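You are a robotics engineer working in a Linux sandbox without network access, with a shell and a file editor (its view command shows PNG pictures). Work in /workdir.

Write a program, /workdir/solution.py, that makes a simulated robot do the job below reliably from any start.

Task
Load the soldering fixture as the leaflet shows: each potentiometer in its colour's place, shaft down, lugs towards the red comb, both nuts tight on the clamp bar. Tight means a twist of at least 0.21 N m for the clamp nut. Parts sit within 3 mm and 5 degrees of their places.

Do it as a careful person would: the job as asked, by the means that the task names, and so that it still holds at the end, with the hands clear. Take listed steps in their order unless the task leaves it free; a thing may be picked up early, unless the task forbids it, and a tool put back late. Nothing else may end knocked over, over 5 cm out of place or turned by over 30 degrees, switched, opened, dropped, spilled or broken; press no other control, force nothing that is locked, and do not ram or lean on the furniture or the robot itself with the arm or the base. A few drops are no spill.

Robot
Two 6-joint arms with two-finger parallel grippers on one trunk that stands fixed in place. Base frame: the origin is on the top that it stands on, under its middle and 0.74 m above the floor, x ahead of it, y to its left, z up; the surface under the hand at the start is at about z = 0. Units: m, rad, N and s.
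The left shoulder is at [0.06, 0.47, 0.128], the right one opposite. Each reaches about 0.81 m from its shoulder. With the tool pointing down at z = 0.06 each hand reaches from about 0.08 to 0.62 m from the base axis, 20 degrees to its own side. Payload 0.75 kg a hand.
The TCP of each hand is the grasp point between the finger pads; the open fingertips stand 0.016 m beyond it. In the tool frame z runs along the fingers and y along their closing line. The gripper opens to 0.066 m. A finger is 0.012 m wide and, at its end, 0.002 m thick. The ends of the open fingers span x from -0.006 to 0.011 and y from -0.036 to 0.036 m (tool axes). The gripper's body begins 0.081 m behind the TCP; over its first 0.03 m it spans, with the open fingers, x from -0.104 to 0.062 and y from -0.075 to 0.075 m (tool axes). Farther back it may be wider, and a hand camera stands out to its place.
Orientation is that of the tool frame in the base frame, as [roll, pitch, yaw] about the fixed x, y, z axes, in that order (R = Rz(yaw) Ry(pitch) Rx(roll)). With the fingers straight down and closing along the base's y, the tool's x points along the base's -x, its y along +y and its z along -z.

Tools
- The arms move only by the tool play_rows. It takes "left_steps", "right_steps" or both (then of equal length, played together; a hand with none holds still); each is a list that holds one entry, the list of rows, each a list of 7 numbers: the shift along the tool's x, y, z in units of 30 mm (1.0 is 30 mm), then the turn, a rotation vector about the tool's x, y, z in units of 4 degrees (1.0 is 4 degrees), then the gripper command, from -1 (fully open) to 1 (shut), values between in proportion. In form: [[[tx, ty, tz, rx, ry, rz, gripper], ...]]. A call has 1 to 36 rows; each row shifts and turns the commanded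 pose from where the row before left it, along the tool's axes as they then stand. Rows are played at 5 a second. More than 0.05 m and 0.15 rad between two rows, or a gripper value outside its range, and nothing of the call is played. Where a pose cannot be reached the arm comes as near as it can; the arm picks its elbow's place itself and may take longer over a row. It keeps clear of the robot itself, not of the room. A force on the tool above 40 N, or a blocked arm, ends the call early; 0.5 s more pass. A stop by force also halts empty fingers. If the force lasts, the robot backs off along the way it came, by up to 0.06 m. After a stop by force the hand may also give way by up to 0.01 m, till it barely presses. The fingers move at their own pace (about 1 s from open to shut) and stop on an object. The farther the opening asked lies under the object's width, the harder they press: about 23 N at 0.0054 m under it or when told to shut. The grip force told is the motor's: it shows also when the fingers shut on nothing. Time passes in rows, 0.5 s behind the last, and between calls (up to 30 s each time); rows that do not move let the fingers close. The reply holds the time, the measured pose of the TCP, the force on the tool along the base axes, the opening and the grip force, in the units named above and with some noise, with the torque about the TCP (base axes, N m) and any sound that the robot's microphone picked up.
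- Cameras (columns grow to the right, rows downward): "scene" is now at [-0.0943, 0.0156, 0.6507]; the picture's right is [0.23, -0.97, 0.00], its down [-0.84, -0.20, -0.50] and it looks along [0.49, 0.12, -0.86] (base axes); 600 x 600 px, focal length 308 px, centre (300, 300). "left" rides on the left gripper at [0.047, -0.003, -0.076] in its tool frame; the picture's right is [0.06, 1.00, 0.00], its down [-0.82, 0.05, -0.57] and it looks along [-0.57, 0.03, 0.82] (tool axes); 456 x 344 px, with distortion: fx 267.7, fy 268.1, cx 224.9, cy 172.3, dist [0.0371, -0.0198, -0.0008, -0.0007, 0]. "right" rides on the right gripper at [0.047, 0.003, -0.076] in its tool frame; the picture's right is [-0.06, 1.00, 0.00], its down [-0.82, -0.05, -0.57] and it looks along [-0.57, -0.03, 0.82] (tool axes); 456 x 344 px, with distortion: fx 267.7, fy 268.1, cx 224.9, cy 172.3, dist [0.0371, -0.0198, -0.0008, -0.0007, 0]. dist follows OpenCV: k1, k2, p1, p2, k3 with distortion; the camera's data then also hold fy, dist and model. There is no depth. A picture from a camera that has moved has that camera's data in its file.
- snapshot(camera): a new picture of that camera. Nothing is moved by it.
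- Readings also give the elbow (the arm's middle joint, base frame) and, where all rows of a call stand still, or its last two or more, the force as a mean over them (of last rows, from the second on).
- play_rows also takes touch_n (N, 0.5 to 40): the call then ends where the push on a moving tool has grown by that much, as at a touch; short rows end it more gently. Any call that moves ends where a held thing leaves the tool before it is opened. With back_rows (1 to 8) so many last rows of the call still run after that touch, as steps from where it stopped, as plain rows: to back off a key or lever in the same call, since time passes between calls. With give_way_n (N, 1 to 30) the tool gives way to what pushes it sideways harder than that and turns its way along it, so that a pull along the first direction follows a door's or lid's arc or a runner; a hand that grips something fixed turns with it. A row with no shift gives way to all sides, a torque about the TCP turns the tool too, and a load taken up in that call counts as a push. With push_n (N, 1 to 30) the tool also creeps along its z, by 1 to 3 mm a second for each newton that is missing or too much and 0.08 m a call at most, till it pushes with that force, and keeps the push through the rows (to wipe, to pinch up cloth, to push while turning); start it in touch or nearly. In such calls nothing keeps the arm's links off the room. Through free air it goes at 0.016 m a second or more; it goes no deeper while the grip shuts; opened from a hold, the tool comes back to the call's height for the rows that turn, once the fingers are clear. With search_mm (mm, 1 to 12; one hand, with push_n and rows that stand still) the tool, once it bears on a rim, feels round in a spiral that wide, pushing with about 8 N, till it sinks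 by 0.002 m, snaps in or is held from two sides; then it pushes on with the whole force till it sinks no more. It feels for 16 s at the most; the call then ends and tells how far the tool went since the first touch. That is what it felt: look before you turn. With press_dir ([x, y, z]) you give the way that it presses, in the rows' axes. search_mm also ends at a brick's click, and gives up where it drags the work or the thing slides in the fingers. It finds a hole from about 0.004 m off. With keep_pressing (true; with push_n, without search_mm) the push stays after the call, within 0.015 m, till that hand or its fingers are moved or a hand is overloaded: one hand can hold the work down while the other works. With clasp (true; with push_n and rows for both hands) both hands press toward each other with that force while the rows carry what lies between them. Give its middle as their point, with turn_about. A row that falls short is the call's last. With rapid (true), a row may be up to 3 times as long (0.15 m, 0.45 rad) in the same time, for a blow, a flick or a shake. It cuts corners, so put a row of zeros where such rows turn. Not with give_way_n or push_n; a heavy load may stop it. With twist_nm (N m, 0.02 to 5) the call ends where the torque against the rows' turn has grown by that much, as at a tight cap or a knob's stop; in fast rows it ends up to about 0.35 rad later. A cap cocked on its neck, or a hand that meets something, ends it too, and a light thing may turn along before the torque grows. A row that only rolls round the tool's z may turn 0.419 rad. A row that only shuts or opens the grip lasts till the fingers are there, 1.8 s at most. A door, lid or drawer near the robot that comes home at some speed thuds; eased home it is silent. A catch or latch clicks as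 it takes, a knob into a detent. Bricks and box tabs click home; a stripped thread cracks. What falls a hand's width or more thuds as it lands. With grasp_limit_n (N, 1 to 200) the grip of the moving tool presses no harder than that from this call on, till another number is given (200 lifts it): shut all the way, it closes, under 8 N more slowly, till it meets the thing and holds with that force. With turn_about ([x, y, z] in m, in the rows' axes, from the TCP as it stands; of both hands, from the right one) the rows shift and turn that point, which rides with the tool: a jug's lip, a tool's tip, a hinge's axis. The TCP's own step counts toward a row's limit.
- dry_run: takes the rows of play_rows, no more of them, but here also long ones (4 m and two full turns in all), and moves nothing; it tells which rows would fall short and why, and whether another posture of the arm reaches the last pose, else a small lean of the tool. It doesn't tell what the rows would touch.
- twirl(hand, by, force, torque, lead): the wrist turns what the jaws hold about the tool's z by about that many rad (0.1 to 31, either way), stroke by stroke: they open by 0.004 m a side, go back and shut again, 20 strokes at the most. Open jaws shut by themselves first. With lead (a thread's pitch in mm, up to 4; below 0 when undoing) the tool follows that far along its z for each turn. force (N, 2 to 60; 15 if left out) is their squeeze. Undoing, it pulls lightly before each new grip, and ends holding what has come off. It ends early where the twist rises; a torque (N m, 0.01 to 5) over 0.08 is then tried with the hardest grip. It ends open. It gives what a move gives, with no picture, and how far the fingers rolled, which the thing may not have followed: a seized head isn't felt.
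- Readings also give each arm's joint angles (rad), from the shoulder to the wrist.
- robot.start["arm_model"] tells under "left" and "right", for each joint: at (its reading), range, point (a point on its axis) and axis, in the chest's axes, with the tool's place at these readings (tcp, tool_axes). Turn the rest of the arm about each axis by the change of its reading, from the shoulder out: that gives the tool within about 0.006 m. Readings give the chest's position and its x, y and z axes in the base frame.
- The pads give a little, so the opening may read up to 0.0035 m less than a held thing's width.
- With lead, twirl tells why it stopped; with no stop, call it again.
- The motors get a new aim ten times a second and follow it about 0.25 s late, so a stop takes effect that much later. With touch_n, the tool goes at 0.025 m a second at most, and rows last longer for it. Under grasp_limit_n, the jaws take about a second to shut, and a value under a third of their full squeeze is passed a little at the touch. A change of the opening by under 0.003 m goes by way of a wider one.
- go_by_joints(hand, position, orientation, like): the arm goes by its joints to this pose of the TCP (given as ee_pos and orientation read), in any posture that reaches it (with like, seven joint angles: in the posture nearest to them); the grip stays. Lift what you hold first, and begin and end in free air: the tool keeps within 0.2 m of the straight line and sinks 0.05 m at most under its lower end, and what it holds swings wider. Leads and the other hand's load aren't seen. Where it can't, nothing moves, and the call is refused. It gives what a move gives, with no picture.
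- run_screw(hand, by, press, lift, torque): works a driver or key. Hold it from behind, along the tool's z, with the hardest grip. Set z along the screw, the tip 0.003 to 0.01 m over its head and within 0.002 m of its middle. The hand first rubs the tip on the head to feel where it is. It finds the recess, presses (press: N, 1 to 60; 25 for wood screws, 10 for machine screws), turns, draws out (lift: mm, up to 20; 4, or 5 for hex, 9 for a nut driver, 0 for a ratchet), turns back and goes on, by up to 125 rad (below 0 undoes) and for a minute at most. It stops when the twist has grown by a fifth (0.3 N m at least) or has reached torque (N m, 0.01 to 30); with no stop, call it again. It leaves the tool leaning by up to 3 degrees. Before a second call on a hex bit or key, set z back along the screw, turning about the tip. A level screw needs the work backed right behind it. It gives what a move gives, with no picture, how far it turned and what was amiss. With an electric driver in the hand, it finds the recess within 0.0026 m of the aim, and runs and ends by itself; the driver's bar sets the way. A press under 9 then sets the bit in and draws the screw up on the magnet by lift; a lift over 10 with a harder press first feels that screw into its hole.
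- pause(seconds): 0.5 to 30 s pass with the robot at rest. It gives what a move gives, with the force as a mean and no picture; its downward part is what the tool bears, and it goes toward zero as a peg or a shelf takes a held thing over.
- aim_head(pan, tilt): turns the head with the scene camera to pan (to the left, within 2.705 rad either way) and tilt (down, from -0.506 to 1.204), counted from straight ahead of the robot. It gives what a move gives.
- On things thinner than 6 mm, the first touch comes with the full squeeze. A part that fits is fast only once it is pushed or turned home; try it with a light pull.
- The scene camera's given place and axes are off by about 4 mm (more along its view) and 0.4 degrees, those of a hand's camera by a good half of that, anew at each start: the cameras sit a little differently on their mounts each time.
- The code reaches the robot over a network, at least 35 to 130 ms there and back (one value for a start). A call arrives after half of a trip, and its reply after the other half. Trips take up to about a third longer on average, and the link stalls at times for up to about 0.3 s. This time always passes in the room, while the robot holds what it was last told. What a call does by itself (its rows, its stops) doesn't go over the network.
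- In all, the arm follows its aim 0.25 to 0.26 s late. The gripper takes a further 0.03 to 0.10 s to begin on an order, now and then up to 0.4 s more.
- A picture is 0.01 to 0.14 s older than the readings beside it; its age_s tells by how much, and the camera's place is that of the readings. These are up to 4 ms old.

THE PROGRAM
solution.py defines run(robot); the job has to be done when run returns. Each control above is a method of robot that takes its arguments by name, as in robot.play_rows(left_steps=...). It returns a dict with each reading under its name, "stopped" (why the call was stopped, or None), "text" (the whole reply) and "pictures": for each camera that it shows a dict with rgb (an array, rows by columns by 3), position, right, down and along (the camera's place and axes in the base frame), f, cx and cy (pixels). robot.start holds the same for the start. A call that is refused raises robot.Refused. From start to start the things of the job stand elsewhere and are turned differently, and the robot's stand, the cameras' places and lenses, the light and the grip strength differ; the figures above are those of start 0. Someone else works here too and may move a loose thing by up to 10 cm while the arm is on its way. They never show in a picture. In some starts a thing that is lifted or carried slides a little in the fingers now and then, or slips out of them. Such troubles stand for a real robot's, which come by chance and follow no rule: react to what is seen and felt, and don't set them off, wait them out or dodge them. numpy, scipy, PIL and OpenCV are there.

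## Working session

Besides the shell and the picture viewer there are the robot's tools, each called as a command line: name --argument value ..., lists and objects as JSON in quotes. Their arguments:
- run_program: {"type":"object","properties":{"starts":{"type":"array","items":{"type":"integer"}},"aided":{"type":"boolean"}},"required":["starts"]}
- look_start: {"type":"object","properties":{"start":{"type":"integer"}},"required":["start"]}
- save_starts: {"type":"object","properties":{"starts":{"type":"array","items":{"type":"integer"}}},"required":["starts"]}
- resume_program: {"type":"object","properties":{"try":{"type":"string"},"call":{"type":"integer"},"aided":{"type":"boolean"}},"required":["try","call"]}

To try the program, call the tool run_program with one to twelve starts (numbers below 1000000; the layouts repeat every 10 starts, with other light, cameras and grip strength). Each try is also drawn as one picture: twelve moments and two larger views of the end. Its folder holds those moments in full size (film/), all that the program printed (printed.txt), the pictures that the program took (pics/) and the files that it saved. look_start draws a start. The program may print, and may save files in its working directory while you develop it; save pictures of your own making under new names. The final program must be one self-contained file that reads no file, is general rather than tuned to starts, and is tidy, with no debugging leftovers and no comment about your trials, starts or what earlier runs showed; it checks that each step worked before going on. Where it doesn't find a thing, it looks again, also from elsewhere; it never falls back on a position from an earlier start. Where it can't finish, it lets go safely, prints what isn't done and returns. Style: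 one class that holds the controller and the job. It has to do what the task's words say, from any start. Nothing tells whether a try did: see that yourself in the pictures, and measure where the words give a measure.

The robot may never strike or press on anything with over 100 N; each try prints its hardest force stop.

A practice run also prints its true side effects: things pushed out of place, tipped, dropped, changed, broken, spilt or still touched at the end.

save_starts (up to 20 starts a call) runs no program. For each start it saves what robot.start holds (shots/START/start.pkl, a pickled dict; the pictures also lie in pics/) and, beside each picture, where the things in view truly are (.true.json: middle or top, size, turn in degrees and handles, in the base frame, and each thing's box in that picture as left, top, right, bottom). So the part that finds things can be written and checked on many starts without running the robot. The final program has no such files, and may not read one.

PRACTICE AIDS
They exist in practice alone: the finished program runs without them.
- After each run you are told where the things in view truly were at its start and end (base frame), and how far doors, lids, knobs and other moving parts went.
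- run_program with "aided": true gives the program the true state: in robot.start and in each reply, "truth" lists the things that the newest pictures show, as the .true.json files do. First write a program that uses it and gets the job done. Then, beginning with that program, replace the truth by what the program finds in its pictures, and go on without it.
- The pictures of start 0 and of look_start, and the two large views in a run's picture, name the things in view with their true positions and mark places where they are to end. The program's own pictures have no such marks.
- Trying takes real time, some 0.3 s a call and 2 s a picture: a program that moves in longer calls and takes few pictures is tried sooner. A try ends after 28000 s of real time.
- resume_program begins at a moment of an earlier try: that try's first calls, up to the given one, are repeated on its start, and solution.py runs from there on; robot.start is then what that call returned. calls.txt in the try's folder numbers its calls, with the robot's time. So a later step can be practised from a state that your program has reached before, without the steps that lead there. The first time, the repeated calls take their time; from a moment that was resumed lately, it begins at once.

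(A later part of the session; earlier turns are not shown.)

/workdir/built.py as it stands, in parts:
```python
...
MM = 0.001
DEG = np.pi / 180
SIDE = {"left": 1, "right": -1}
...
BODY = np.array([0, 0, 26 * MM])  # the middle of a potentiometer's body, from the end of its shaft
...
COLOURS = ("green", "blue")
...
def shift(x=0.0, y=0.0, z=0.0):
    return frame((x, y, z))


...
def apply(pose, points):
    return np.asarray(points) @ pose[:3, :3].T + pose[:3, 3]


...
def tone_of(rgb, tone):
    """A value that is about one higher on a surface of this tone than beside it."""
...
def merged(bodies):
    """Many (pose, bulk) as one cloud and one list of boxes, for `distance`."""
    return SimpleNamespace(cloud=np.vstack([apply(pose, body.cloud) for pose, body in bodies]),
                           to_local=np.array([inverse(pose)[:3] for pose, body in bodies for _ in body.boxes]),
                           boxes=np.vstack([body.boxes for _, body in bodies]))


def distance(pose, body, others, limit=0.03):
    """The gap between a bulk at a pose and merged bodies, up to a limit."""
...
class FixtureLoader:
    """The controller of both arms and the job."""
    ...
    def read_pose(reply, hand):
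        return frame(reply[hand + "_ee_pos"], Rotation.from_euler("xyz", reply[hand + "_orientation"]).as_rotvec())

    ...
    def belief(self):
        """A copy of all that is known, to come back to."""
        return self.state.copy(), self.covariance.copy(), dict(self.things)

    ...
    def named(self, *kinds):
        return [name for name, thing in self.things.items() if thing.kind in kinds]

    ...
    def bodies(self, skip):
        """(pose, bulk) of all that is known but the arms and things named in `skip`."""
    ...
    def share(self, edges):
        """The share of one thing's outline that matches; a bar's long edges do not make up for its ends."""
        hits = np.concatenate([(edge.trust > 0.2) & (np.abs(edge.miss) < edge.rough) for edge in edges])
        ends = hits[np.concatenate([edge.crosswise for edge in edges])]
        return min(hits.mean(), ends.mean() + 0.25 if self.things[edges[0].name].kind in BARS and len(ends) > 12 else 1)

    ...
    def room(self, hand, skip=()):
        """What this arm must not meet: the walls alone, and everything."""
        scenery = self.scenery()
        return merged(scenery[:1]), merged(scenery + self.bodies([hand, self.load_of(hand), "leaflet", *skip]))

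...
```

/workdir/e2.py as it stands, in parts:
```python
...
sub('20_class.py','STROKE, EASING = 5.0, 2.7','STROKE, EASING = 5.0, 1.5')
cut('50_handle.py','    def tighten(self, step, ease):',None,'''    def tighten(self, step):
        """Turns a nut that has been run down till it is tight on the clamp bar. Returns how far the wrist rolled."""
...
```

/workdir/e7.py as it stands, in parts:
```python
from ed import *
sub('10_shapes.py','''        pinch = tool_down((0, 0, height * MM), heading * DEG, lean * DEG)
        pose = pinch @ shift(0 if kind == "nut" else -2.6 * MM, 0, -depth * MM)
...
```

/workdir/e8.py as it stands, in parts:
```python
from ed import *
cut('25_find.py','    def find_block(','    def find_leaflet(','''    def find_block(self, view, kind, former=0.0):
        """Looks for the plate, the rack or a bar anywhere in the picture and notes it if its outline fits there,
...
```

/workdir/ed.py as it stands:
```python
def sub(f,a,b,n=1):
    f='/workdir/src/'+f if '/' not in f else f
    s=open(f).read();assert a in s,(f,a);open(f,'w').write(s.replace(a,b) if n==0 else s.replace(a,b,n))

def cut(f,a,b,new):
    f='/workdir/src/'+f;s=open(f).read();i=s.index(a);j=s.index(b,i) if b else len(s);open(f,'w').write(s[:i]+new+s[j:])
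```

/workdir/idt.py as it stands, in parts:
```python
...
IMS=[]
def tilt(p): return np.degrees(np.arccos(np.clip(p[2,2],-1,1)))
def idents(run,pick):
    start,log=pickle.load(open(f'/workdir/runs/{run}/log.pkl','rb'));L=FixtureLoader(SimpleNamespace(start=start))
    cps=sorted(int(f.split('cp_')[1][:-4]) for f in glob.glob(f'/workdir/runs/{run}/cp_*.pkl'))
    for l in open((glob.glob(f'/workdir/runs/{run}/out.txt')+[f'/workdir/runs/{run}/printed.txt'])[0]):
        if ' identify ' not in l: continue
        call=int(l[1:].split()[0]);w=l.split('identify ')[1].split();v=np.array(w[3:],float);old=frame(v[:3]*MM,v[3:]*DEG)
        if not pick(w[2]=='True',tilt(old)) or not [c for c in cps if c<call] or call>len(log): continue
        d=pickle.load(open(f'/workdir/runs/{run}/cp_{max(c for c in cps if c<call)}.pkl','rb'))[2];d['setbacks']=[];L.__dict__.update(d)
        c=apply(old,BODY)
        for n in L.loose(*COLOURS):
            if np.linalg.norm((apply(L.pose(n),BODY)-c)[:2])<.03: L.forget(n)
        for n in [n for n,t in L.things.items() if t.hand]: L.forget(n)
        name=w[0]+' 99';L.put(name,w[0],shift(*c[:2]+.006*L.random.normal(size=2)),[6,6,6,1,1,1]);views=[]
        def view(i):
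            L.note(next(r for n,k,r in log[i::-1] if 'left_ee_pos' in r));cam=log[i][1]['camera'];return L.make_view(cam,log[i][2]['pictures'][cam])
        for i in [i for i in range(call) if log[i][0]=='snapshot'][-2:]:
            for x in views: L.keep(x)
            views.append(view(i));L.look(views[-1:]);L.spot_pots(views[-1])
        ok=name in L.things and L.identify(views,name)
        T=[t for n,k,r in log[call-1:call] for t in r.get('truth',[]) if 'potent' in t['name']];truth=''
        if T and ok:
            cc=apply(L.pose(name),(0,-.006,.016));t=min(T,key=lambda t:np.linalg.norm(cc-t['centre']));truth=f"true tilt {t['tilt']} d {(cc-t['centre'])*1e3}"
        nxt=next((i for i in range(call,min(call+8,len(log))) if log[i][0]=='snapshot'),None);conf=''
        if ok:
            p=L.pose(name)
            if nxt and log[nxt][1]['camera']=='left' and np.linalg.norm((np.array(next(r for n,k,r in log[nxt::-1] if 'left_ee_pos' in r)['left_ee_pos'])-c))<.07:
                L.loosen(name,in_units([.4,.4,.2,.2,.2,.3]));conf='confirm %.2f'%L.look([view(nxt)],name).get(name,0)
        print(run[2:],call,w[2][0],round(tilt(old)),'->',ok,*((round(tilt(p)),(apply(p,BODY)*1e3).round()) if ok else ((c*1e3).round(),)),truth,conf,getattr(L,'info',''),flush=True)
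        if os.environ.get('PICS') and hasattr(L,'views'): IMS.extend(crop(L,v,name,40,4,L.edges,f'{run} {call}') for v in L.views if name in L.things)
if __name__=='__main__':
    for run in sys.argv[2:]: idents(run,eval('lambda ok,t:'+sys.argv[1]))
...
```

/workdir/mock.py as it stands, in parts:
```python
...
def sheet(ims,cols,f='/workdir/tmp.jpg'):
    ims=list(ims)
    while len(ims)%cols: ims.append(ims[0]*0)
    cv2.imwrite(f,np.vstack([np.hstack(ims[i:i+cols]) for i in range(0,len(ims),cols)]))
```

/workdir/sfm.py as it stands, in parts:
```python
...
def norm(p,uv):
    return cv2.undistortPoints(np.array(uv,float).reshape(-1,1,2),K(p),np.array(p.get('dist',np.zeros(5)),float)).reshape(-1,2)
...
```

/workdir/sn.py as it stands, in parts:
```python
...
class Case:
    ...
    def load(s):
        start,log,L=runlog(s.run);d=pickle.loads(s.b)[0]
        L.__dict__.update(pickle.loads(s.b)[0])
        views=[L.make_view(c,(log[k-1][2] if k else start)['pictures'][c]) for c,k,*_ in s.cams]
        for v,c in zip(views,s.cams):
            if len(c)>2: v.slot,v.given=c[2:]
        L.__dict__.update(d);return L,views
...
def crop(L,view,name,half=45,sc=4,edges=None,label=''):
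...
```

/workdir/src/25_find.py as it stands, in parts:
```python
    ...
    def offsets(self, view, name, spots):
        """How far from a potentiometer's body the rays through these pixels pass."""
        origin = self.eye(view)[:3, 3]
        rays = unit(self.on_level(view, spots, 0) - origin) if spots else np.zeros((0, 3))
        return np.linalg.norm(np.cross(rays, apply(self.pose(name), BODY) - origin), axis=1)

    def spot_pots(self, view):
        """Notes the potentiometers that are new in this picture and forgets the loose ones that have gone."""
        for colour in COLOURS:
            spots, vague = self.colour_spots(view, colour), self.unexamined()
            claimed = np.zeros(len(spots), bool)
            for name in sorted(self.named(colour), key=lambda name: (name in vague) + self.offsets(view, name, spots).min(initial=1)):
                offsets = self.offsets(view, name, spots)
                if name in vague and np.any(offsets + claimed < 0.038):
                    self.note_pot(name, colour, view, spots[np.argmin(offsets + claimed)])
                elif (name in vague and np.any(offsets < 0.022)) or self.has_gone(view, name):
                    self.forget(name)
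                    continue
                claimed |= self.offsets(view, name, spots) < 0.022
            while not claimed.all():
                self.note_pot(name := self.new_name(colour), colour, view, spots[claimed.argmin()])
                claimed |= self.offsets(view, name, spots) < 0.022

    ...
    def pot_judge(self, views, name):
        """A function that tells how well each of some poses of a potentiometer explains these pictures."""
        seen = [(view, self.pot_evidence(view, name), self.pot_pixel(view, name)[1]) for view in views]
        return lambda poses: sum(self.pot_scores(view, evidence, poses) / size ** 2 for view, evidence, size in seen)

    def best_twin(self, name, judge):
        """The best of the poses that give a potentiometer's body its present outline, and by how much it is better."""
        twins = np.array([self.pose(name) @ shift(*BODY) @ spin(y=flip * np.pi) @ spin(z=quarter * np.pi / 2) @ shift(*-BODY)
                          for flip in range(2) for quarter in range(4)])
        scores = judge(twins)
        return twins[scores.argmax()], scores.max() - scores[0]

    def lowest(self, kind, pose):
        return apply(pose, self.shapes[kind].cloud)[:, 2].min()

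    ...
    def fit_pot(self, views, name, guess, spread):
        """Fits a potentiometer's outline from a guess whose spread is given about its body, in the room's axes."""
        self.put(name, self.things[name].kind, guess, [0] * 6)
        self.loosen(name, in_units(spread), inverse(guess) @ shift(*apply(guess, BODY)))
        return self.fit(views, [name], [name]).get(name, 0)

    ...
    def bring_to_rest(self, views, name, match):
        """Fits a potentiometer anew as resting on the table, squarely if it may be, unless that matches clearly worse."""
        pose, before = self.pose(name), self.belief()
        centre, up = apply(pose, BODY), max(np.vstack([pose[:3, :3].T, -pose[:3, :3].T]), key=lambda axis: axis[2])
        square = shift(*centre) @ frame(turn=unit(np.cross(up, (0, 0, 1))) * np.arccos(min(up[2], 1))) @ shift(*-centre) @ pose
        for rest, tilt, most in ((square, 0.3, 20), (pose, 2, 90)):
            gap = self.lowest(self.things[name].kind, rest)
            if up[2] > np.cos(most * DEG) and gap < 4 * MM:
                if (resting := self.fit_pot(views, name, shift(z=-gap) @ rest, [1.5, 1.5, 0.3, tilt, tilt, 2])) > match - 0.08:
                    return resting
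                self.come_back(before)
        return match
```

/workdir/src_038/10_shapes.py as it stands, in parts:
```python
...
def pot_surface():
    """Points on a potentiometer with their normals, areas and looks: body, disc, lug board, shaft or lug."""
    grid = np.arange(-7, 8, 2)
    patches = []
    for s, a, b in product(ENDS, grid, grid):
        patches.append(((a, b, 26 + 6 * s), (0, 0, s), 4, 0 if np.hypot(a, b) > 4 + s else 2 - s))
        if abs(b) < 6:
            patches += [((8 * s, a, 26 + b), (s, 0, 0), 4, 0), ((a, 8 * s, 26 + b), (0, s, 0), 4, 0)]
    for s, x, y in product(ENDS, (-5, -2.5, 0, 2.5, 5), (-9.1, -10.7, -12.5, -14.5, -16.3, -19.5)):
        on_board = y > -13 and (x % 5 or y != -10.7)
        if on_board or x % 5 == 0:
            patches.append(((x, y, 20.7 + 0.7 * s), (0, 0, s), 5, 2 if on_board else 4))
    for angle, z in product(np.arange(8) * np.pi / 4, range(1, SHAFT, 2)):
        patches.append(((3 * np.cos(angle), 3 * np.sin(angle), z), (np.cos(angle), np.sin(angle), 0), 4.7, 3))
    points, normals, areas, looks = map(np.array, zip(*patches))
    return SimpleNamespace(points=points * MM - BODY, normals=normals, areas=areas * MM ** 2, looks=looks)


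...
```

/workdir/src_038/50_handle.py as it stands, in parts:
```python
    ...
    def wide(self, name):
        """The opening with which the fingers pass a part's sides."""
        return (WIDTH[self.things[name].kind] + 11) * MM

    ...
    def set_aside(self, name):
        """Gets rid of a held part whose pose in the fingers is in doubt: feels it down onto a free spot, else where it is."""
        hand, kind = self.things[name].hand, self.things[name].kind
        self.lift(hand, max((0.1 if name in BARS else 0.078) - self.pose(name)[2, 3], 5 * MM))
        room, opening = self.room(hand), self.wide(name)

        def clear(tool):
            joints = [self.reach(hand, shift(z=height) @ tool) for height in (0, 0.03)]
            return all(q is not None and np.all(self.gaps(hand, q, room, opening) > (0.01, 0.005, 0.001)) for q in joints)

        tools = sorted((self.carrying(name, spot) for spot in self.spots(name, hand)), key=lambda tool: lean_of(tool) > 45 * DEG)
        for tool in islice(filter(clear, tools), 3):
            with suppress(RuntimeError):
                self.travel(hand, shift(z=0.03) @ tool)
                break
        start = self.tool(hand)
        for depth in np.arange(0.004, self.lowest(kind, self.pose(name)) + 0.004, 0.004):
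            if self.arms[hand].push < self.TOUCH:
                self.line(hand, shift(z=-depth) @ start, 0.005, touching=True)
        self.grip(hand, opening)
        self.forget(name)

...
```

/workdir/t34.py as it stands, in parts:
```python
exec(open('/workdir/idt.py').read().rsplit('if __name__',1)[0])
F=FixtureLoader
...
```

View /workdir/tmp.jpg

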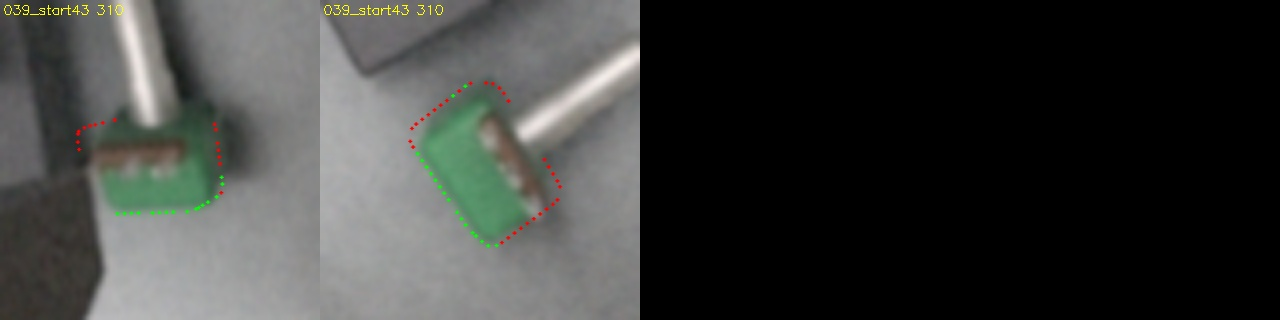

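```bash
cd /workdir && python - <<'E'
from ed import *
sub('25_find.py','''        scores = judge(twins)
        return''','''        scores = judge(twins) + [min(self.lowest(self.things[name].kind, twin) / 0.005 + 0.8, 0) for twin in twins]
        return''')
sub('25_find.py','''        """Fits a potentiometer anew as resting on the table, squarely if it may be, unless that matches clearly worse."""
        pose, before = self.pose(name), self.belief()
''','''        """Fits a potentiometer anew as resting on the table, squarely if it may be, unless that matches clearly worse
        or something else bears it."""
        kind, pose, before = self.things[name].kind, self.pose(name), self.belief()
        others = merged(self.bodies([*SIDE, *self.named(*COLOURS)]))
''')
sub('25_find.py','''            gap = self.lowest(self.things[name].kind, rest)
            if up[2] > np.cos(most * DEG) and gap < 4 * MM:''','''            gap = self.lowest(kind, rest)
            borne = distance(shift(z=-gap) @ rest, self.shapes[kind], others) < -0.3 * MM
            if up[2] > np.cos(most * DEG) and gap < (1.5 if borne else 4) * MM:''')
sub('50_handle.py','''        room, opening = self.room(hand), self.wide(name)
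''','''        room, opening = self.room(hand), max(self.wide(name), self.arms[hand].opening + 0.011)
''')
sub('25_find.py','''            claimed = np.zeros(len(spots), bool)
''','''            claimed = np.zeros(len(spots), bool)
            for name in set(self.named(*COLOURS)) - set(self.named(colour)):
                claimed |= self.offsets(view, name, spots) < 0.01
''')
E
PICS=1 python idt.py "t>60 or 0.5<t<1" 039_start43; grep -n "blue 11" runs/039_start43/out.txt runs/039_start49/out.txt | cut -c1-130 | head -5; grep -n "identify green" runs/039_start49/out.txt
```

```text
9_start43 26 T 1 -> True 1 [280. 300.  30.]  confirm 0.92 free 0.94 gap 4.3 sd 1.0 tilt 0.8 -> 0.94 gap 4.3
9_start43 221 T 1 -> True 5 [299. 354.  30.]  confirm 1.00 free 0.97 gap 3.7 sd 0.8 tilt 5.2 -> 0.97 gap 3.7
9_start43 310 T 76 -> True 77 [323. 313.  10.]   free 0.52 gap 0.5 sd 2.5 tilt 78.2 -> 0.55 gap 0.5
runs/039_start43/out.txt:415:[271 498s] plan green 1 ['blue 11', 'blue 5', 'blue 6', 'nut 10', 'blue 8', 'green 4', 'nut 9', 'blue
runs/039_start43/out.txt:416:[271 498s] plan green 1 ['blue 11'] True 0.8
runs/039_start43/out.txt:417:[271 498s] BLOCKER green 1 blue 11
runs/039_start43/out.txt:424:[275 510s] identify blue 11 False 549.30 416.29 0.00 0.00 0.00 0.00
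runs/039_start49/out.txt:347:[234 440s] plan green 4 ['blue 11', 'blue 7', 'nut 9', 'blue 8', 'blue 6', 'blue 5', 'clamp', 'nut 10
212:[152 271s] identify green 3 True 403.91 195.42 -0.12 0.06 -0.10 16.33
257:[179 318s] identify green 1 True 563.12 378.42 -0.01 -0.05 -0.06 -153.27
301:[209 390s] identify green 2 True 411.61 503.25 -0.42 -0.17 -0.48 19.76
345:[234 440s] identify green 4 True 253.25 521.73 0.14 0.03 0.35 112.58
```

View /workdir/tmp.jpg

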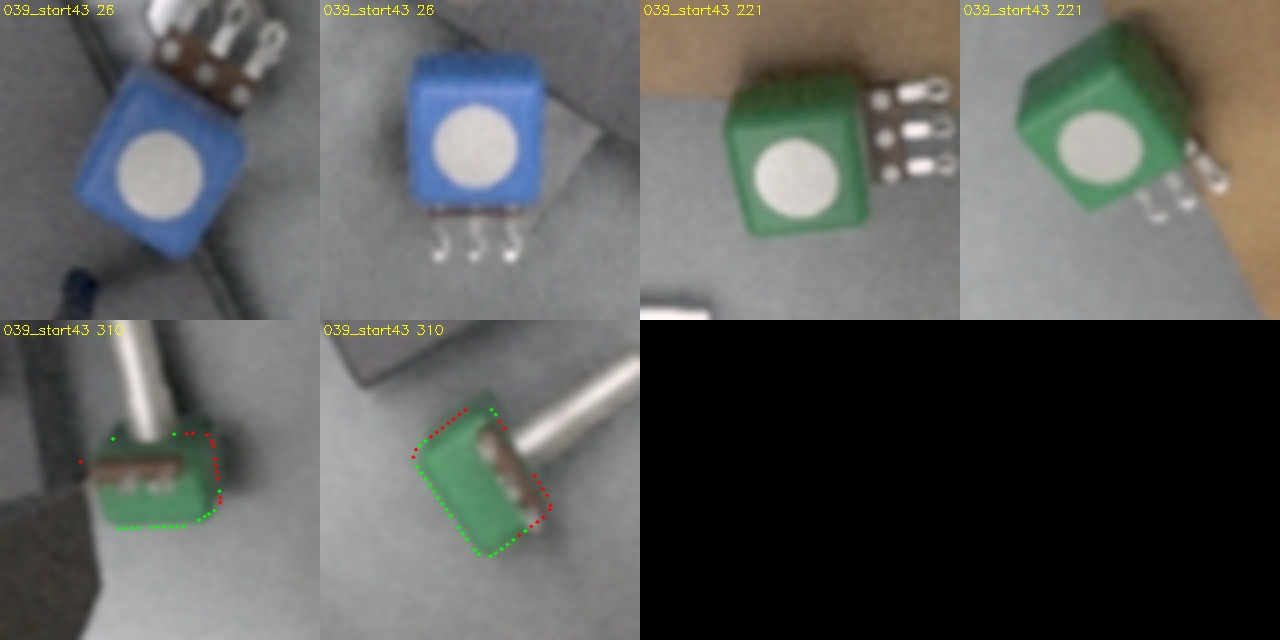

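```bash
cd /workdir && cat > t43.py <<'E'
exec(open('/workdir/idt.py').read().split("if __name__")[0])
_fp=FixtureLoader.fit_pot
def fp(L,views,name,guess,spread):
    r=_fp(L,views,name,guess,spread);p=L.pose(name);J=L.pot_judge(views,name)
    print(' guess',apply(guess,BODY)*1e3,guess[2,:3],'%.2f'%J(guess[None])[0],'->',apply(p,BODY)*1e3,p[2,:3],'%.2f'%J(p[None])[0],'match %.2f'%r,[round(L.share([e]),2) for e in L.edges])
    IMS.extend(crop(L,v,name,26,6,L.edges,'%.2f'%r) for v in views);L.vv=views;L.nn=name;globals()['LL']=L;return r
FixtureLoader.fit_pot=fp
idents('039_start43',lambda ok,t:t>60)
for v in LL.vv:
    t=tone_of(v.rgb,'green');w=SimpleNamespace(**v.__dict__);w.rgb=np.repeat(t[...,None],3,2).clip(0,1)**(1/.7)*255;IMS.append(crop(LL,w,LL.nn,26,6))
sheet(IMS,4)
E
python t43.py
```

```text
 guess [323.06 312.31  10.13] [ 0.96 -0.17  0.22] 1.68 -> [322.84 312.74   9.49] [ 0.98 -0.09  0.16] 1.62 match 0.58 [np.float64(0.53), np.float64(0.63)]
 guess [322.84 312.09  10.74] [-0.13 -0.97  0.2 ] 1.67 -> [322.84 312.09  10.74] [-0.13 -0.97  0.2 ] 1.67 match 0.51 [np.float64(0.44), np.float64(0.57)]
 guess [323.76 312.79   9.79] [0.12 0.94 0.31] 1.55 -> [323.76 312.79   9.79] [0.12 0.94 0.31] 1.55 match 0.51 [np.float64(0.51), np.float64(0.5)]
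 guess [322.84 312.09  10.74] [-0.97  0.13  0.2 ] 1.68 -> [322.84 312.09  10.74] [-0.97  0.13  0.2 ] 1.68 match 0.52 [np.float64(0.5), np.float64(0.53)]
 guess [322.84 312.09  10.21] [-0.97  0.13  0.2 ] 1.61 -> [323.27 312.66  10.18] [-0.97  0.07  0.23] 1.68 match 0.55 [np.float64(0.59), np.float64(0.53)]
9_start43 310 T 76 -> True 77 [323. 313.  10.]   free 0.52 gap 0.5 sd 2.5 tilt 78.2 -> 0.55 gap 0.5
```

View /workdir/tmp.jpg

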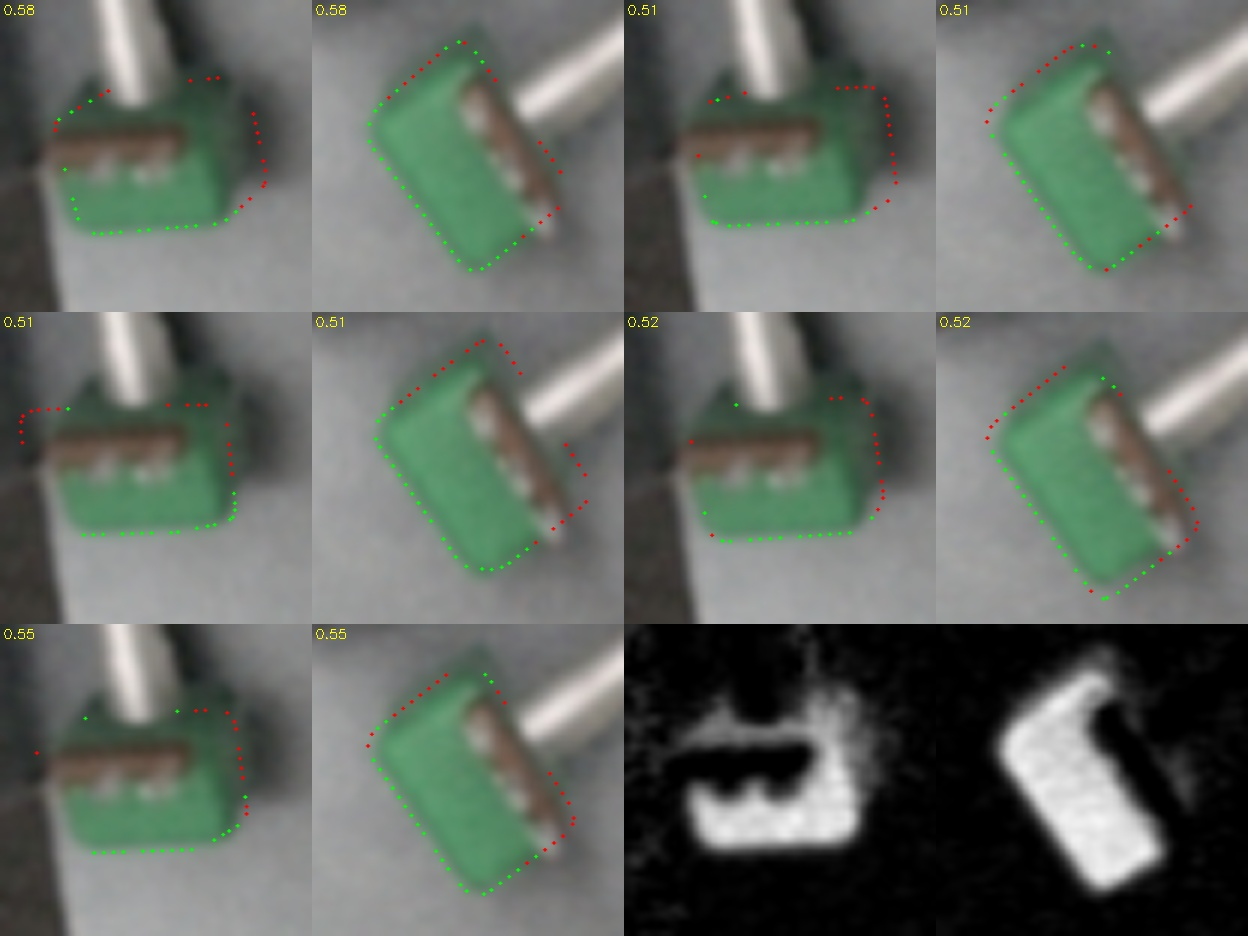

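```bash
cd /workdir && cp -r src tmp/src_a && python - <<'E'
from ed import *
sub('10_shapes.py','''    for angle, z in product(np.arange(8)''','''    patches += [((x, -13, 20.7), (0, -1, 0), 7, 2) for x in (-5, -2.5, 0, 2.5, 5)]
    for angle, z in product(np.arange(8)''')
s=open('idt.py').read()
s=s.replace("(round(tilt(p)),(apply(p,BODY)*1e3).round())","(round(tilt(p)),p[2,:2].round(1),(apply(p,BODY)*1e3).round())")
open('idt.py','w').write(s)
E
R=$(grep -lE "identify" runs/02[2-6]*/out.txt runs/02[2-6]*/printed.txt runs/039*/out.txt 2>/dev/null | cut -d/ -f2 | sort -u | tr '\n' ' '); echo $R | wc -w
time (SRC=tmp/src_a python idt.py "20<t<165" $R > tmp/f0.txt 2>&1 & python idt.py "20<t<165" $R > tmp/f1.txt 2>&1; wait); cut -c1-150 tmp/f1.txt; diff <(cut -d'[' -f1-2 tmp/f0.txt) <(cut -d'[' -f1-2 tmp/f1.txt) | grep '^<'
```

```text
46
2_start1 321 T 48 -> True 50 [-0.   0.8] [410. 233.  19.]  confirm 1.00 free 0.83 gap -4.8 sd 1.5 tilt 51.0 -> 0.85 gap 0.1
2_start10 330 T 149 -> False [291. 174.  46.]   
2_start10 379 T 50 -> True 49 [-0.3  0.7] [403. 213.  27.]   free 0.69 gap 7.3 sd 1.7 tilt 49.4 -> 0.69 gap 7.3
4_start11 278 T 90 -> True 90 [-0. -1.] [ 51. 121.   8.] true tilt 90 d [-6.58 -2.03  0.03] confirm 1.00 free 0.88 gap 0.1 sd 1.0 tilt 90.7 -> 0.86 ga
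4_start11 304 T 90 -> True 89 [-0.1 -1. ] [411. 300.   9.] true tilt 90 d [-5.44 -0.89  0.25] confirm 0.91 free 0.89 gap -1.1 sd 1.0 tilt 89.4 -> 0.89
4_start11 345 T 90 -> True 90 [ 0. -1.] [ 46. 158.   8.] true tilt 90 d [-5.84 -1.39  0.03] confirm 0.68 free 0.82 gap 0.1 sd 1.1 tilt 89.8 -> 0.86 ga
4_start11 363 F 91 -> True 90 [-0. -1.] [ 44. 158.   8.] true tilt 90 d [-7.89 -0.97  0.02]  free 0.53 gap -1.1 sd 2.5 tilt 103.3 -> 0.71 gap -0.0
4_start11 380 T 90 -> True 90 [-0. -1.] [ 46. 157.   8.] true tilt 90 d [-6.   -1.86  0.13] confirm 0.74 free 0.92 gap 0.8 sd 0.9 tilt 89.6 -> 0.91 ga
4_start11 398 T 106 -> True 98 [ 0.2 -1. ] [ 44. 157.  10.] true tilt 90 d [-6.68 -0.06  3.29] confirm 0.95 free 0.73 gap -4.0 sd 1.3 tilt 99.6 -> 0.6
4_start11 416 T 90 -> True 90 [-0. -1.] [ 46. 158.   8.] true tilt 90 d [-5.74 -1.45  0.07] confirm 0.78 free 0.96 gap 0.8 sd 1.1 tilt 89.0 -> 0.96 ga
4_start12 256 T 90 -> True 90 [1. 0.] [162. 148.   8.] true tilt 90 d [-8.13 -2.12  0.02] confirm 0.82 free 0.63 gap 0.1 sd 1.2 tilt 91.7 -> 0.71 gap 
4_start12 273 T 90 -> True 90 [ 1. -0.] [122.  52.   8.] true tilt 90 d [-9.21 -1.6   0.18] confirm 0.69 free 0.90 gap 1.7 sd 1.0 tilt 89.0 -> 0.89 ga
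4_start12 289 T 50 -> True 50 [0.  0.8] [474. 425.  19.] true tilt 49 d [-8.68 -1.34  0.01] confirm 1.00 free 0.91 gap -1.3 sd 0.9 tilt 49.9 -> 0.91 g
4_start12 335 T 90 -> True 90 [-0. -1.] [ 98. 157.   8.] true tilt 90 d [-9.02 -2.32  0.18] confirm 1.00 free 0.69 gap 1.1 sd 1.1 tilt 89.1 -> 0.79 ga
4_start12 358 T 90 -> True 90 [ 1. -0.] [123.  52.   8.] true tilt 90 d [-8.08 -1.68  0.18] confirm 0.66 free 0.80 gap 1.6 sd 0.9 tilt 90.2 -> 0.80 ga
4_start12 374 T 90 -> True 91 [1.  0.2] [121.  52.   6.] true tilt 90 d [-10.41  -1.85  -2.86] confirm 0.94 free 0.85 gap -4.2 sd 1.3 tilt 90.8 -> 0.8
4_start12 403 T 90 -> True 90 [ 1. -0.] [123.  52.   8.] true tilt 90 d [-8.65 -1.98  0.1 ] confirm 0.66 free 0.77 gap 0.0 sd 1.1 tilt 91.3 -> 0.77 ga
4_start13 107 T 50 -> True 49 [-0.   0.8] [428. 535.  19.] true tilt 49 d [-10.53  -3.07  -0.07] confirm 0.99 free 0.91 gap -1.2 sd 1.0 tilt 49.6 -> 0
4_start13 122 T 49 -> True 49 [-0.   0.8] [462. 397.  19.] true tilt 49 d [-11.37  -3.5    0.18] confirm 0.92 free 0.94 gap -0.9 sd 1.1 tilt 49.1 -> 0
4_start13 178 T 90 -> True 90 [ 1. -0.] [130. 158.   8.] true tilt 90 d [-10.74  -3.49   0.12]  free 0.67 gap 0.5 sd 1.4 tilt 106.5 -> 0.79 gap 0.1
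4_start13 325 T 90 -> True 90 [ 0. -1.] [393. 490.   8.] true tilt 90 d [-10.25  -4.13   0.01] confirm 0.90 free 0.74 gap -0.3 sd 1.0 tilt 90.0 -> 0.7
4_start13 341 T 103 -> True 90 [-0. -1.] [435. 495.   8.] true tilt 90 d [-10.52  -2.17   0.28] confirm 0.71 free 0.72 gap 0.2 sd 1.3 tilt 94.9 -> 0.7
4_start13 360 T 105 -> True 90 [-0. -1.] [435. 503.   8.] true tilt 90 d [-9.97 -2.48  0.27] confirm 0.79 free 0.73 gap -1.0 sd 1.3 tilt 105.0 -> 0.69
4_start13 379 T 102 -> True 90 [ 0. -1.] [435. 496.   8.] true tilt 90 d [-10.03  -2.38   0.28] confirm 0.74 free 0.71 gap 0.1 sd 1.3 tilt 94.9 -> 0.7
4_start13 398 T 103 -> True 90 [-0. -1.] [421. 498.   8.] true tilt 90 d [-10.42  -2.51   0.28] confirm 0.79 free 0.68 gap -0.2 sd 1.3 tilt 95.6 -> 0.
4_start13 417 T 100 -> True 90 [-0. -1.] [434. 496.   8.] true tilt 90 d [-10.48  -1.93   0.15] confirm 0.73 free 0.77 gap -0.7 sd 1.3 tilt 100.1 -> 0
4_start13 436 T 103 -> True 90 [-0. -1.] [434. 496.   8.] true tilt 90 d [-10.51  -1.85   0.14] confirm 0.74 free 0.79 gap 2.4 sd 1.3 tilt 88.2 -> 0.7
4_start13 455 T 102 -> True 90 [-0. -1.] [421. 497.   8.] true tilt 90 d [-10.06  -2.48   0.26] confirm 0.70 free 0.74 gap 0.1 sd 1.3 tilt 90.9 -> 0.7
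4_start13 478 T 100 -> True 90 [-0. -1.] [434. 497.   8.] true tilt 90 d [-10.48  -2.39   0.12] confirm 0.69 free 0.74 gap -1.2 sd 1.3 tilt 100.8 -> 0
4_start13 494 T 101 -> True 90 [ 0. -1.] [434. 498.   8.] true tilt 90 d [-9.85 -2.31  0.24] confirm 0.69 free 0.76 gap -0.4 sd 1.3 tilt 102.8 -> 0.74
4_start13 511 T 102 -> True 90 [-0. -1.] [422. 496.   8.] true tilt 90 d [-10.97  -2.1    0.23] confirm 0.78 free 0.76 gap 0.6 sd 1.3 tilt 98.3 -> 0.7
4_start13 529 T 102 -> True 90 [ 0. -1.] [421. 497.   8.] true tilt 90 d [-10.74  -1.63   0.34] confirm 0.72 free 0.77 gap 0.8 sd 1.3 tilt 101.9 -> 0.
4_start13 545 T 93 -> True 90 [ 0. -1.] [433. 495.   8.] true tilt 90 d [-10.49  -3.38   0.17] confirm 1.00 free 0.61 gap 1.7 sd 1.2 tilt 91.2 -> 0.60
4_start13 569 T 50 -> True 50 [0.  0.8] [388. 205.  19.] true tilt 49 d [-12.64  -3.78   0.32] confirm 0.97 free 0.94 gap -0.2 sd 1.0 tilt 50.2 -> 0.9
4_start13 592 T 50 -> True 50 [-0.   0.8] [522. 437.  19.] true tilt 49 d [-10.42  -3.18   0.1 ] confirm 1.00 free 0.92 gap -2.8 sd 1.1 tilt 50.5 -> 0
4_start13 612 T 49 -> True 49 [-0.   0.8] [401. 190.  19.] true tilt 49 d [-11.41  -4.12  -0.19]  free 0.92 gap -2.3 sd 0.9 tilt 49.5 -> 0.93 gap -0.4
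4_start13 622 T 88 -> True 90 [ 1. -0.] [129. 158.   8.] true tilt 90 d [-11.21  -3.57  -0.01]  free 0.64 gap -0.1 sd 1.3 tilt 88.3 -> 0.60 gap -0.0
4_start13 655 T 90 -> True 90 [1. 0.] [130. 158.   8.] true tilt 90 d [-11.14  -3.54   0.04]  free 0.87 gap 0.4 sd 1.0 tilt 88.9 -> 0.88 gap 0.0
4_start13 666 T 84 -> True 88 [1.  0.2] [128. 158.   6.] true tilt 90 d [-12.87  -4.29  -3.78] confirm 0.64 free 0.89 gap -4.7 sd 1.2 tilt 88.2 -> 0.8
4_start13 683 T 97 -> True 90 [ 1. -0.] [122. 168.   8.] true tilt 90 d [-11.14  -4.07  -0.08] confirm 0.81 free 0.73 gap -1.5 sd 1.2 tilt 97.4 -> 0.6
4_start13 693 F 99 -> True 90 [1. 0.] [122. 169.   8.] true tilt 90 d [-10.75  -2.99   0.  ]  free 0.73 gap -0.7 sd 1.2 tilt 102.7 -> 0.73 gap 0.0
4_start13 701 T 102 -> True 101 [ 1.  -0.1] [122. 168.   9.] true tilt 90 d [-10.56  -4.43   3.58] confirm 0.78 free 0.84 gap -1.7 sd 1.3 tilt 101.5 -
4_start13 744 T 90 -> True 90 [ 1. -0.] [344. 182.   8.] true tilt 90 d [-11.    -3.48  -0.01]  free 0.82 gap -0.7 sd 1.2 tilt 91.6 -> 0.81 gap -0.1
4_start13 752 T 101 -> True 101 [1. 0.] [421. 449.   9.] true tilt 90 d [-10.61  -4.35   3.06] confirm 0.69 free 0.66 gap -0.6 sd 1.4 tilt 101.4 -> 0.
4_start13 815 T 90 -> True 96 [ 1.  -0.1] [420. 449.   9.] true tilt 90 d [-11.14  -4.15   2.36] confirm 0.67 free 0.73 gap -1.0 sd 1.3 tilt 96.1 -> 0
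4_start13 835 T 90 -> True 90 [1. 0.] [421. 497.   8.] true tilt 90 d [-10.39  -3.21   0.26] confirm 0.98 free 0.69 gap 2.3 sd 1.2 tilt 98.4 -> 0.67 g
4_start13 890 T 103 -> True 90 [ 0. -1.] [398. 188.   8.] true tilt 90 d [-11.62  -6.42   0.21] confirm 0.90 free 0.85 gap 3.1 sd 1.3 tilt 88.9 -> 0.7
4_start13 906 T 102 -> True 90 [ 0. -1.] [434. 497.   8.] true tilt 90 d [-10.46  -1.48   0.3 ] confirm 1.00 free 0.72 gap -0.4 sd 1.3 tilt 104.2 -> 0
4_start13 931 T 90 -> True 90 [ 1. -0.] [340. 181.   8.] true tilt 90 d [-10.24  -3.18   0.11]  free 0.86 gap 0.6 sd 1.2 tilt 89.9 -> 0.86 gap 0.0
4_start14 252 T 90 -> True 90 [ 0. -1.] [ 49. 157.   8.] true tilt 90 d [-4.78  5.21  0.11] confirm 0.99 free 0.79 gap 1.2 sd 1.2 tilt 89.3 -> 0.80 ga
4_start15 316 T 90 -> True 90 [-0. -1.] [470. 257.   8.] true tilt 90 d [-3.75 -1.12 -0.06] confirm 0.95 free 0.75 gap -0.9 sd 1.2 tilt 91.7 -> 0.74 g
4_start15 332 T 90 -> True 90 [-0. -1.] [458. 267.   8.] true tilt 90 d [-4.23 -0.05  0.14] confirm 0.75 free 0.83 gap 0.8 sd 1.0 tilt 89.4 -> 0.85 ga
4_start15 342 T 95 -> True 90 [ 0. -1.] [457. 267.   8.] true tilt 90 d [-4.73 -0.03  0.01] confirm 0.72 free 0.70 gap -2.4 sd 1.1 tilt 92.1 -> 0.74 g
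4_start15 352 T 90 -> True 90 [-1. -0.] [517. 536.   8.] true tilt 90 d [-4.   -0.49  0.13]  free 0.86 gap 0.5 sd 1.0 tilt 91.5 -> 0.84 gap 0.1
4_start15 375 F 95 -> True 90 [-0. -1.] [458. 268.   8.] true tilt 90 d [-3.71  0.55 -0.06]  free 0.65 gap -1.3 sd 1.0 tilt 90.0 -> 0.63 gap -0.2
4_start15 383 T 90 -> True 90 [ 0. -1.] [459. 267.   8.] true tilt 90 d [-3.36 -0.03  0.21] confirm 0.79 free 0.79 gap 0.4 sd 0.9 tilt 89.5 -> 0.86 ga
4_start17 147 T 102 -> True 90 [ 1. -0.] [ 69. 186.   8.] true tilt 90 d [-6.    6.76  0.05] confirm 0.90 free 0.71 gap -1.5 sd 1.1 tilt 100.8 -> 0.67
4_start17 274 T 103 -> True 105 [ 1. -0.] [430. 356.  10.] true tilt 90 d [-6.33  6.85  4.64] confirm 0.74 free 0.81 gap 2.2 sd 1.1 tilt 105.9 -> 0.78
4_start17 291 T 107 -> True 107 [0.9 0.1] [ 66. 185.  10.] true tilt 90 d [-7.83  6.6   4.27] confirm 0.72 free 0.77 gap -2.1 sd 1.3 tilt 105.8 -> 0.7
4_start17 302 F 104 -> False [  5. 157.  12.]   free 0.36 gap 1.1 sd 2.5 tilt 89.8 -> 0.38 gap 0.0
4_start17 310 T 90 -> True 90 [1. 0.] [428. 354.   8.] true tilt 90 d [-5.24  6.01  0.04] confirm 1.00 free 0.67 gap -0.2 sd 1.0 tilt 96.3 -> 0.78 gap
4_start19 101 T 90 -> True 90 [-0. -1.] [494. 426.   8.] true tilt 90 d [ 1.42  0.49 -0.06]  free 0.90 gap -0.5 sd 1.2 tilt 87.9 -> 0.89 gap -0.1
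4_start19 217 F 89 -> True 90 [-0. -1.] [494. 427.   8.] true tilt 90 d [ 1.2   0.84 -0.04]  free 0.72 gap -0.8 sd 1.2 tilt 87.0 -> 0.73 gap -0.1
4_start19 250 T 93 -> True 93 [ 0.2 -1. ] [ 49. 158.   9.] true tilt 90 d [0.93 3.66 1.93] confirm 0.62 free 0.82 gap -2.6 sd 1.4 tilt 93.4 -> 0.78 ga
4_start19 271 T 90 -> True 90 [ 0. -1.] [ 73. 157.   8.] true tilt 90 d [0.37 2.03 0.12] confirm 1.00 free 0.84 gap 1.3 sd 1.1 tilt 88.9 -> 0.85 gap 0
4_start19 307 T 90 -> True 90 [-0. -1.] [495. 427.   8.] true tilt 90 d [ 2.11  1.22 -0.01] confirm 0.98 free 0.76 gap -0.1 sd 1.2 tilt 88.8 -> 0.76 g
4_start19 327 T 90 -> True 90 [-0. -1.] [494. 495.   8.] true tilt 90 d [1.46 1.84 0.22] confirm 1.00 free 0.72 gap 1.7 sd 1.1 tilt 91.4 -> 0.75 gap 0
4_start20 258 T 90 -> True 90 [-1. -0.] [357. 159.   8.] true tilt 90 d [-3.82 -2.51  0.08] confirm 0.60 free 0.71 gap -0.2 sd 1.2 tilt 91.0 -> 0.76 g
4_start20 268 T 90 -> True 90 [ 0. -1.] [456. 416.   8.] true tilt 90 d [-4.27 -0.85 -0.05] confirm 0.89 free 0.73 gap -1.5 sd 1.3 tilt 85.5 -> 0.78 g
4_start20 284 T 101 -> True 90 [-0. -1.] [148. 147.   8.] true tilt 90 d [-2.59 -1.5   0.07] confirm 0.86 free 0.78 gap -1.4 sd 1.2 tilt 99.6 -> 0.75 
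4_start20 324 T 90 -> True 90 [-1. -0.] [357. 159.   8.] true tilt 90 d [-4.06 -2.71 -0.05] confirm 0.62 free 0.82 gap -1.1 sd 1.1 tilt 88.4 -> 0.83 g
4_start20 334 T 90 -> True 90 [-0. -1.] [147. 173.   8.] true tilt 90 d [-3.77 -2.63  0.02] confirm 0.73 free 0.86 gap -0.8 sd 1.2 tilt 86.4 -> 0.88 g
5_start22 233 T 90 -> True 90 [ 0. -1.] [447. 488.   8.]  confirm 0.66 free 0.80 gap -0.1 sd 1.1 tilt 89.0 -> 0.81 gap -0.0
5_start22 251 T 90 -> True 90 [-0. -1.] [ 86. 157.   8.]  confirm 1.00 free 0.64 gap 1.1 sd 1.3 tilt 86.6 -> 0.63 gap -0.0
5_start24 261 T 90 -> True 90 [ 0. -1.] [450. 378.   8.]  confirm 0.99 free 0.83 gap 0.9 sd 1.0 tilt 90.2 -> 0.83 gap 0.1
6_start32 270 T 90 -> True 90 [-0. -1.] [174. -93.   8.]   free 0.80 gap 3.0 sd 1.1 tilt 90.4 -> 0.80 gap 0.3
6_start34 210 T 90 -> True 90 [-0. -1.] [ 82. 161.   8.]  confirm 1.00 free 0.81 gap 2.1 sd 1.1 tilt 90.1 -> 0.78 gap 0.3
6_start34 391 T 90 -> True 90 [ 0. -1.] [196. 187.   8.]  confirm 1.00 free 0.68 gap 1.7 sd 1.2 tilt 93.0 -> 0.68 gap 0.2
6_start34 419 T 90 -> True 90 [-1. -0.] [330. 328.   8.]  confirm 0.81 free 0.72 gap -2.8 sd 1.2 tilt 83.3 -> 0.80 gap -0.2
6_start34 465 T 90 -> True 90 [-1. -0.] [495. 470.   8.]  confirm 0.97 free 0.79 gap -0.4 sd 1.3 tilt 86.3 -> 0.81 gap -0.0
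6_start35 278 T 90 -> True 89 [ 0.1 -1. ] [ 74. 157.   9.]  confirm 1.00 free 0.75 gap 3.5 sd 1.1 tilt 89.1 -> 0.77 gap 0.3
6_start35 417 T 90 -> True 101 [ 1. -0.] [489. 293.   9.]  confirm 0.58 free 0.74 gap 0.5 sd 1.4 tilt 99.2 -> 0.76 gap -0.0
6_start35 438 T 90 -> True 90 [ 1. -0.] [ 98. 169.   8.]  confirm 0.62 free 0.77 gap -1.5 sd 1.3 tilt 106.3 -> 0.71 gap -0.1
6_start35 459 T 90 -> True 98 [ 0. -1.] [ 99. 149.   9.]  confirm 0.89 free 0.72 gap 0.2 sd 1.2 tilt 97.7 -> 0.73 gap 0.0
6_start36 219 T 90 -> True 90 [-0. -1.] [178. -37.   8.]  confirm 1.00 free 0.79 gap 0.3 sd 1.1 tilt 95.6 -> 0.79 gap 0.1
6_start36 337 T 91 -> True 91 [ 1. -0.] [379. 264.  21.]   free 0.89 gap 12.2 sd 1.1 tilt 90.7 -> 0.89 gap 12.2
6_start36 389 T 90 -> True 90 [1. 0.] [125. 171.   8.]  confirm 0.98 free 0.85 gap 0.1 sd 1.3 tilt 91.8 -> 0.85 gap 0.0
9_start43 310 T 76 -> True 90 [-0. -1.] [322. 313.   8.]   free 0.58 gap 0.5 sd 1.5 tilt 88.5 -> 0.60 gap 0.0
9_start44 191 T 90 -> True 90 [-0. -1.] [385. 353.   8.]  confirm 0.78 free 0.39 gap 0.5 sd 2.5 tilt 89.6 -> 0.64 gap 0.1
9_start44 215 T 90 -> True 90 [-0. -1.] [ 86. 157.   8.]  confirm 1.00 free 0.77 gap 0.2 sd 1.2 tilt 90.1 -> 0.81 gap 0.0
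9_start44 316 T 94 -> True 94 [-0. -1.] [384. 353.   8.]  confirm 0.74 free 0.85 gap -0.2 sd 1.1 tilt 90.5 -> 0.81 gap -0.3
9_start44 337 T 95 -> True 95 [ 0. -1.] [397. 373.   8.]  confirm 0.96 free 0.81 gap -2.8 sd 1.4 tilt 95.8 -> 0.79 gap -0.1
9_start45 289 T 85 -> True 99 [ 0.2 -1. ] [ 69. 157.  10.]  confirm 0.59 free 0.74 gap -2.7 sd 1.3 tilt 99.0 -> 0.66 gap -0.3
9_start45 309 T 90 -> True 90 [ 0. -1.] [205. 193.   8.]  confirm 0.76 free 0.77 gap -4.1 sd 1.4 tilt 94.6 -> 0.71 gap -0.2
9_start45 339 T 90 -> True 90 [-0. -1.] [ 87. 157.   8.]  confirm 1.00 free 0.84 gap -0.1 sd 1.0 tilt 86.8 -> 0.84 gap 0.0
9_start47 261 T 90 -> True 90 [-0. -1.] [ 56. 162.   8.]  confirm 1.00 free 0.78 gap 2.3 sd 1.1 tilt 95.6 -> 0.71 gap 0.3
9_start49 371 T 90 -> True 90 [-0. -1.] [415. 257.   8.]  confirm 0.84 free 0.64 gap 1.5 sd 1.5 tilt 91.9 -> 0.57 gap 0.1
9_start49 389 T 90 -> True 90 [-0. -1.] [170. 183.   9.]  confirm 1.00 free 0.86 gap 3.7 sd 1.1 tilt 90.0 -> 0.87 gap 0.3
< 2_start10 379 T 50 -> True 49 [-0.1  0.7] 
< 4_start11 304 T 90 -> True 88 [-0.1 -1. ] 
< 4_start11 398 T 106 -> True 106 [ 0.2 -0.9] 
< 4_start13 622 T 88 -> True 89 [ 1.  -0.1] 
< 4_start13 683 T 97 -> True 98 [ 1.  -0.1] 
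< 4_start13 752 T 101 -> True 90 [ 1. -0.] 
< 4_start17 147 T 102 -> True 102 [1. 0.] 
< 4_start17 274 T 103 -> True 102 [ 1. -0.] 
< 4_start17 302 F 104 -> False [  5. 157.  12.]   free 0.31 gap 1.0 sd 2.5 tilt 108.5 -> 0.27 gap 0.0
< 6_start35 278 T 90 -> True 90 [-0. -1.] 
< 6_start35 459 T 90 -> True 97 [ 0. -1.] 
< 9_start43 310 T 76 -> True 77 [-1.   0.1] 
< 9_start44 337 T 95 -> True 95 [-0. -1.] 
< 9_start45 289 T 85 -> True 90 [ 0. -1.] 
< 9_start45 309 T 90 -> True 90 [-0. -1.] 
< 9_start47 261 T 90 -> True 90 [ 0. -1.] 
real	8m51.088s
user	16m1.439s
sys	0m5.514s
```

```bash
cd /workdir && python - <<'E'
from ed import *
sub('25_find.py','''        for rest, tilt, most in ((square, 0.3, 20), (pose, 2, 90)):''','''        for rest, tilt, most, allowance in ((square, 0.3, 20, 0.18), (pose, 2, 90, 0.08)):''')
sub('25_find.py','''                if (resting := self.fit_pot(views, name, shift(z=-gap) @ rest, [1.5, 1.5, 0.3, tilt, tilt, 2])) > match - 0.08:
''','''                resting = self.fit_pot(views, name, shift(z=-gap) @ rest, [1.5, 1.5, 0.3, tilt, tilt, 2])
                if resting > max(match - allowance, min(match, self.MATCH)):
''')
E
cat > t44.py <<'E'
exec(open('/workdir/sn.py').read())
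rows=[]
for f in sorted(glob.glob('runs/02[4-6]*/log.pkl')+glob.glob('runs/039*/log.pkl')):
    start,log=pickle.load(open(f,'rb'));foot=np.array([.06,.47,.022])
    for i,(n,k,r) in enumerate(log):
        if 'left_steps' not in k or 'left_ee_pos' not in r: continue
        T=FixtureLoader.read_pose(r,'left');sh=(np.linalg.norm(apply(T,FixtureLoader.KEEP_OFF[:,:3])-foot,axis=1)-FixtureLoader.KEEP_OFF[:,3])*1e3
        oor=[l for l in r['text'].splitlines() if 'out of reach' in l]
        if sh.min()<9 or oor and sh.min()<40: rows.append((f[5:16],i+1,round(sh.min(),1),int(sh.argmin()),r['left_opening'],(T[:3,3]*1e3).round(),oor[0][:90] if oor else ''))
last=None
import itertools
for key,g in itertools.groupby(rows,lambda r:(r[0],r[1]//25,bool(r[6]))):
    g=list(g);print(len(g),*min(g,key=lambda r:r[2]))
E
python t44.py
```

```text
7 024_start12 61 1.2 0 0.0154 [206. 544.  41.] 
7 024_start17 67 -3.0 1 0.027 [202. 473.  40.] 
1 024_start19 351 8.3 1 0.066 [219. 527.  74.] 
2 024_start19 359 2.8 0 0.066 [206. 524.  85.] left hand out of reach, approached as far as the arm can: row 34 (row 34: the arm would me
1 024_start20 335 5.7 4 0.0271 [149. 194.  44.] 
1 025_start21 235 12.4 1 0.0661 [169. 373.  88.] left hand out of reach, approached as far as the arm can: row 31 (row 31: the arm would me
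1 025_start21 298 12.2 1 0.0661 [168. 372.  88.] left hand out of reach, approached as far as the arm can: row 31 (row 31: the arm would me
2 025_start21 315 11.6 1 0.0661 [168. 373.  88.] left hand out of reach, approached as far as the arm can: row 26 (row 26: the arm would me
3 025_start21 337 12.8 1 0.0661 [169. 372.  89.] left hand out of reach, approached as far as the arm can: row 36 (row 36: the arm would me
1 025_start21 361 11.6 1 0.0661 [167. 371.  88.] left hand out of reach, approached as far as the arm can: row 31 (row 31: the arm would me
5 025_start22 220 -2.1 1 0.0152 [232. 476.  22.] 
1 025_start22 370 13.0 0 0.0659 [ 48. 320.  87.] left hand out of reach, approached as far as the arm can: row 27 (row 27: the arm would me
6 026_start37 198 -2.9 1 0.0269 [202. 474.  39.] 
2 026_start37 200 -2.2 1 0.0153 [203. 474.  39.] 
5 039_start41 287 5.8 1 0.0156 [157. 377.  37.] 
3 039_start47 197 7.8 1 0.0154 [206. 472.  36.] 
```

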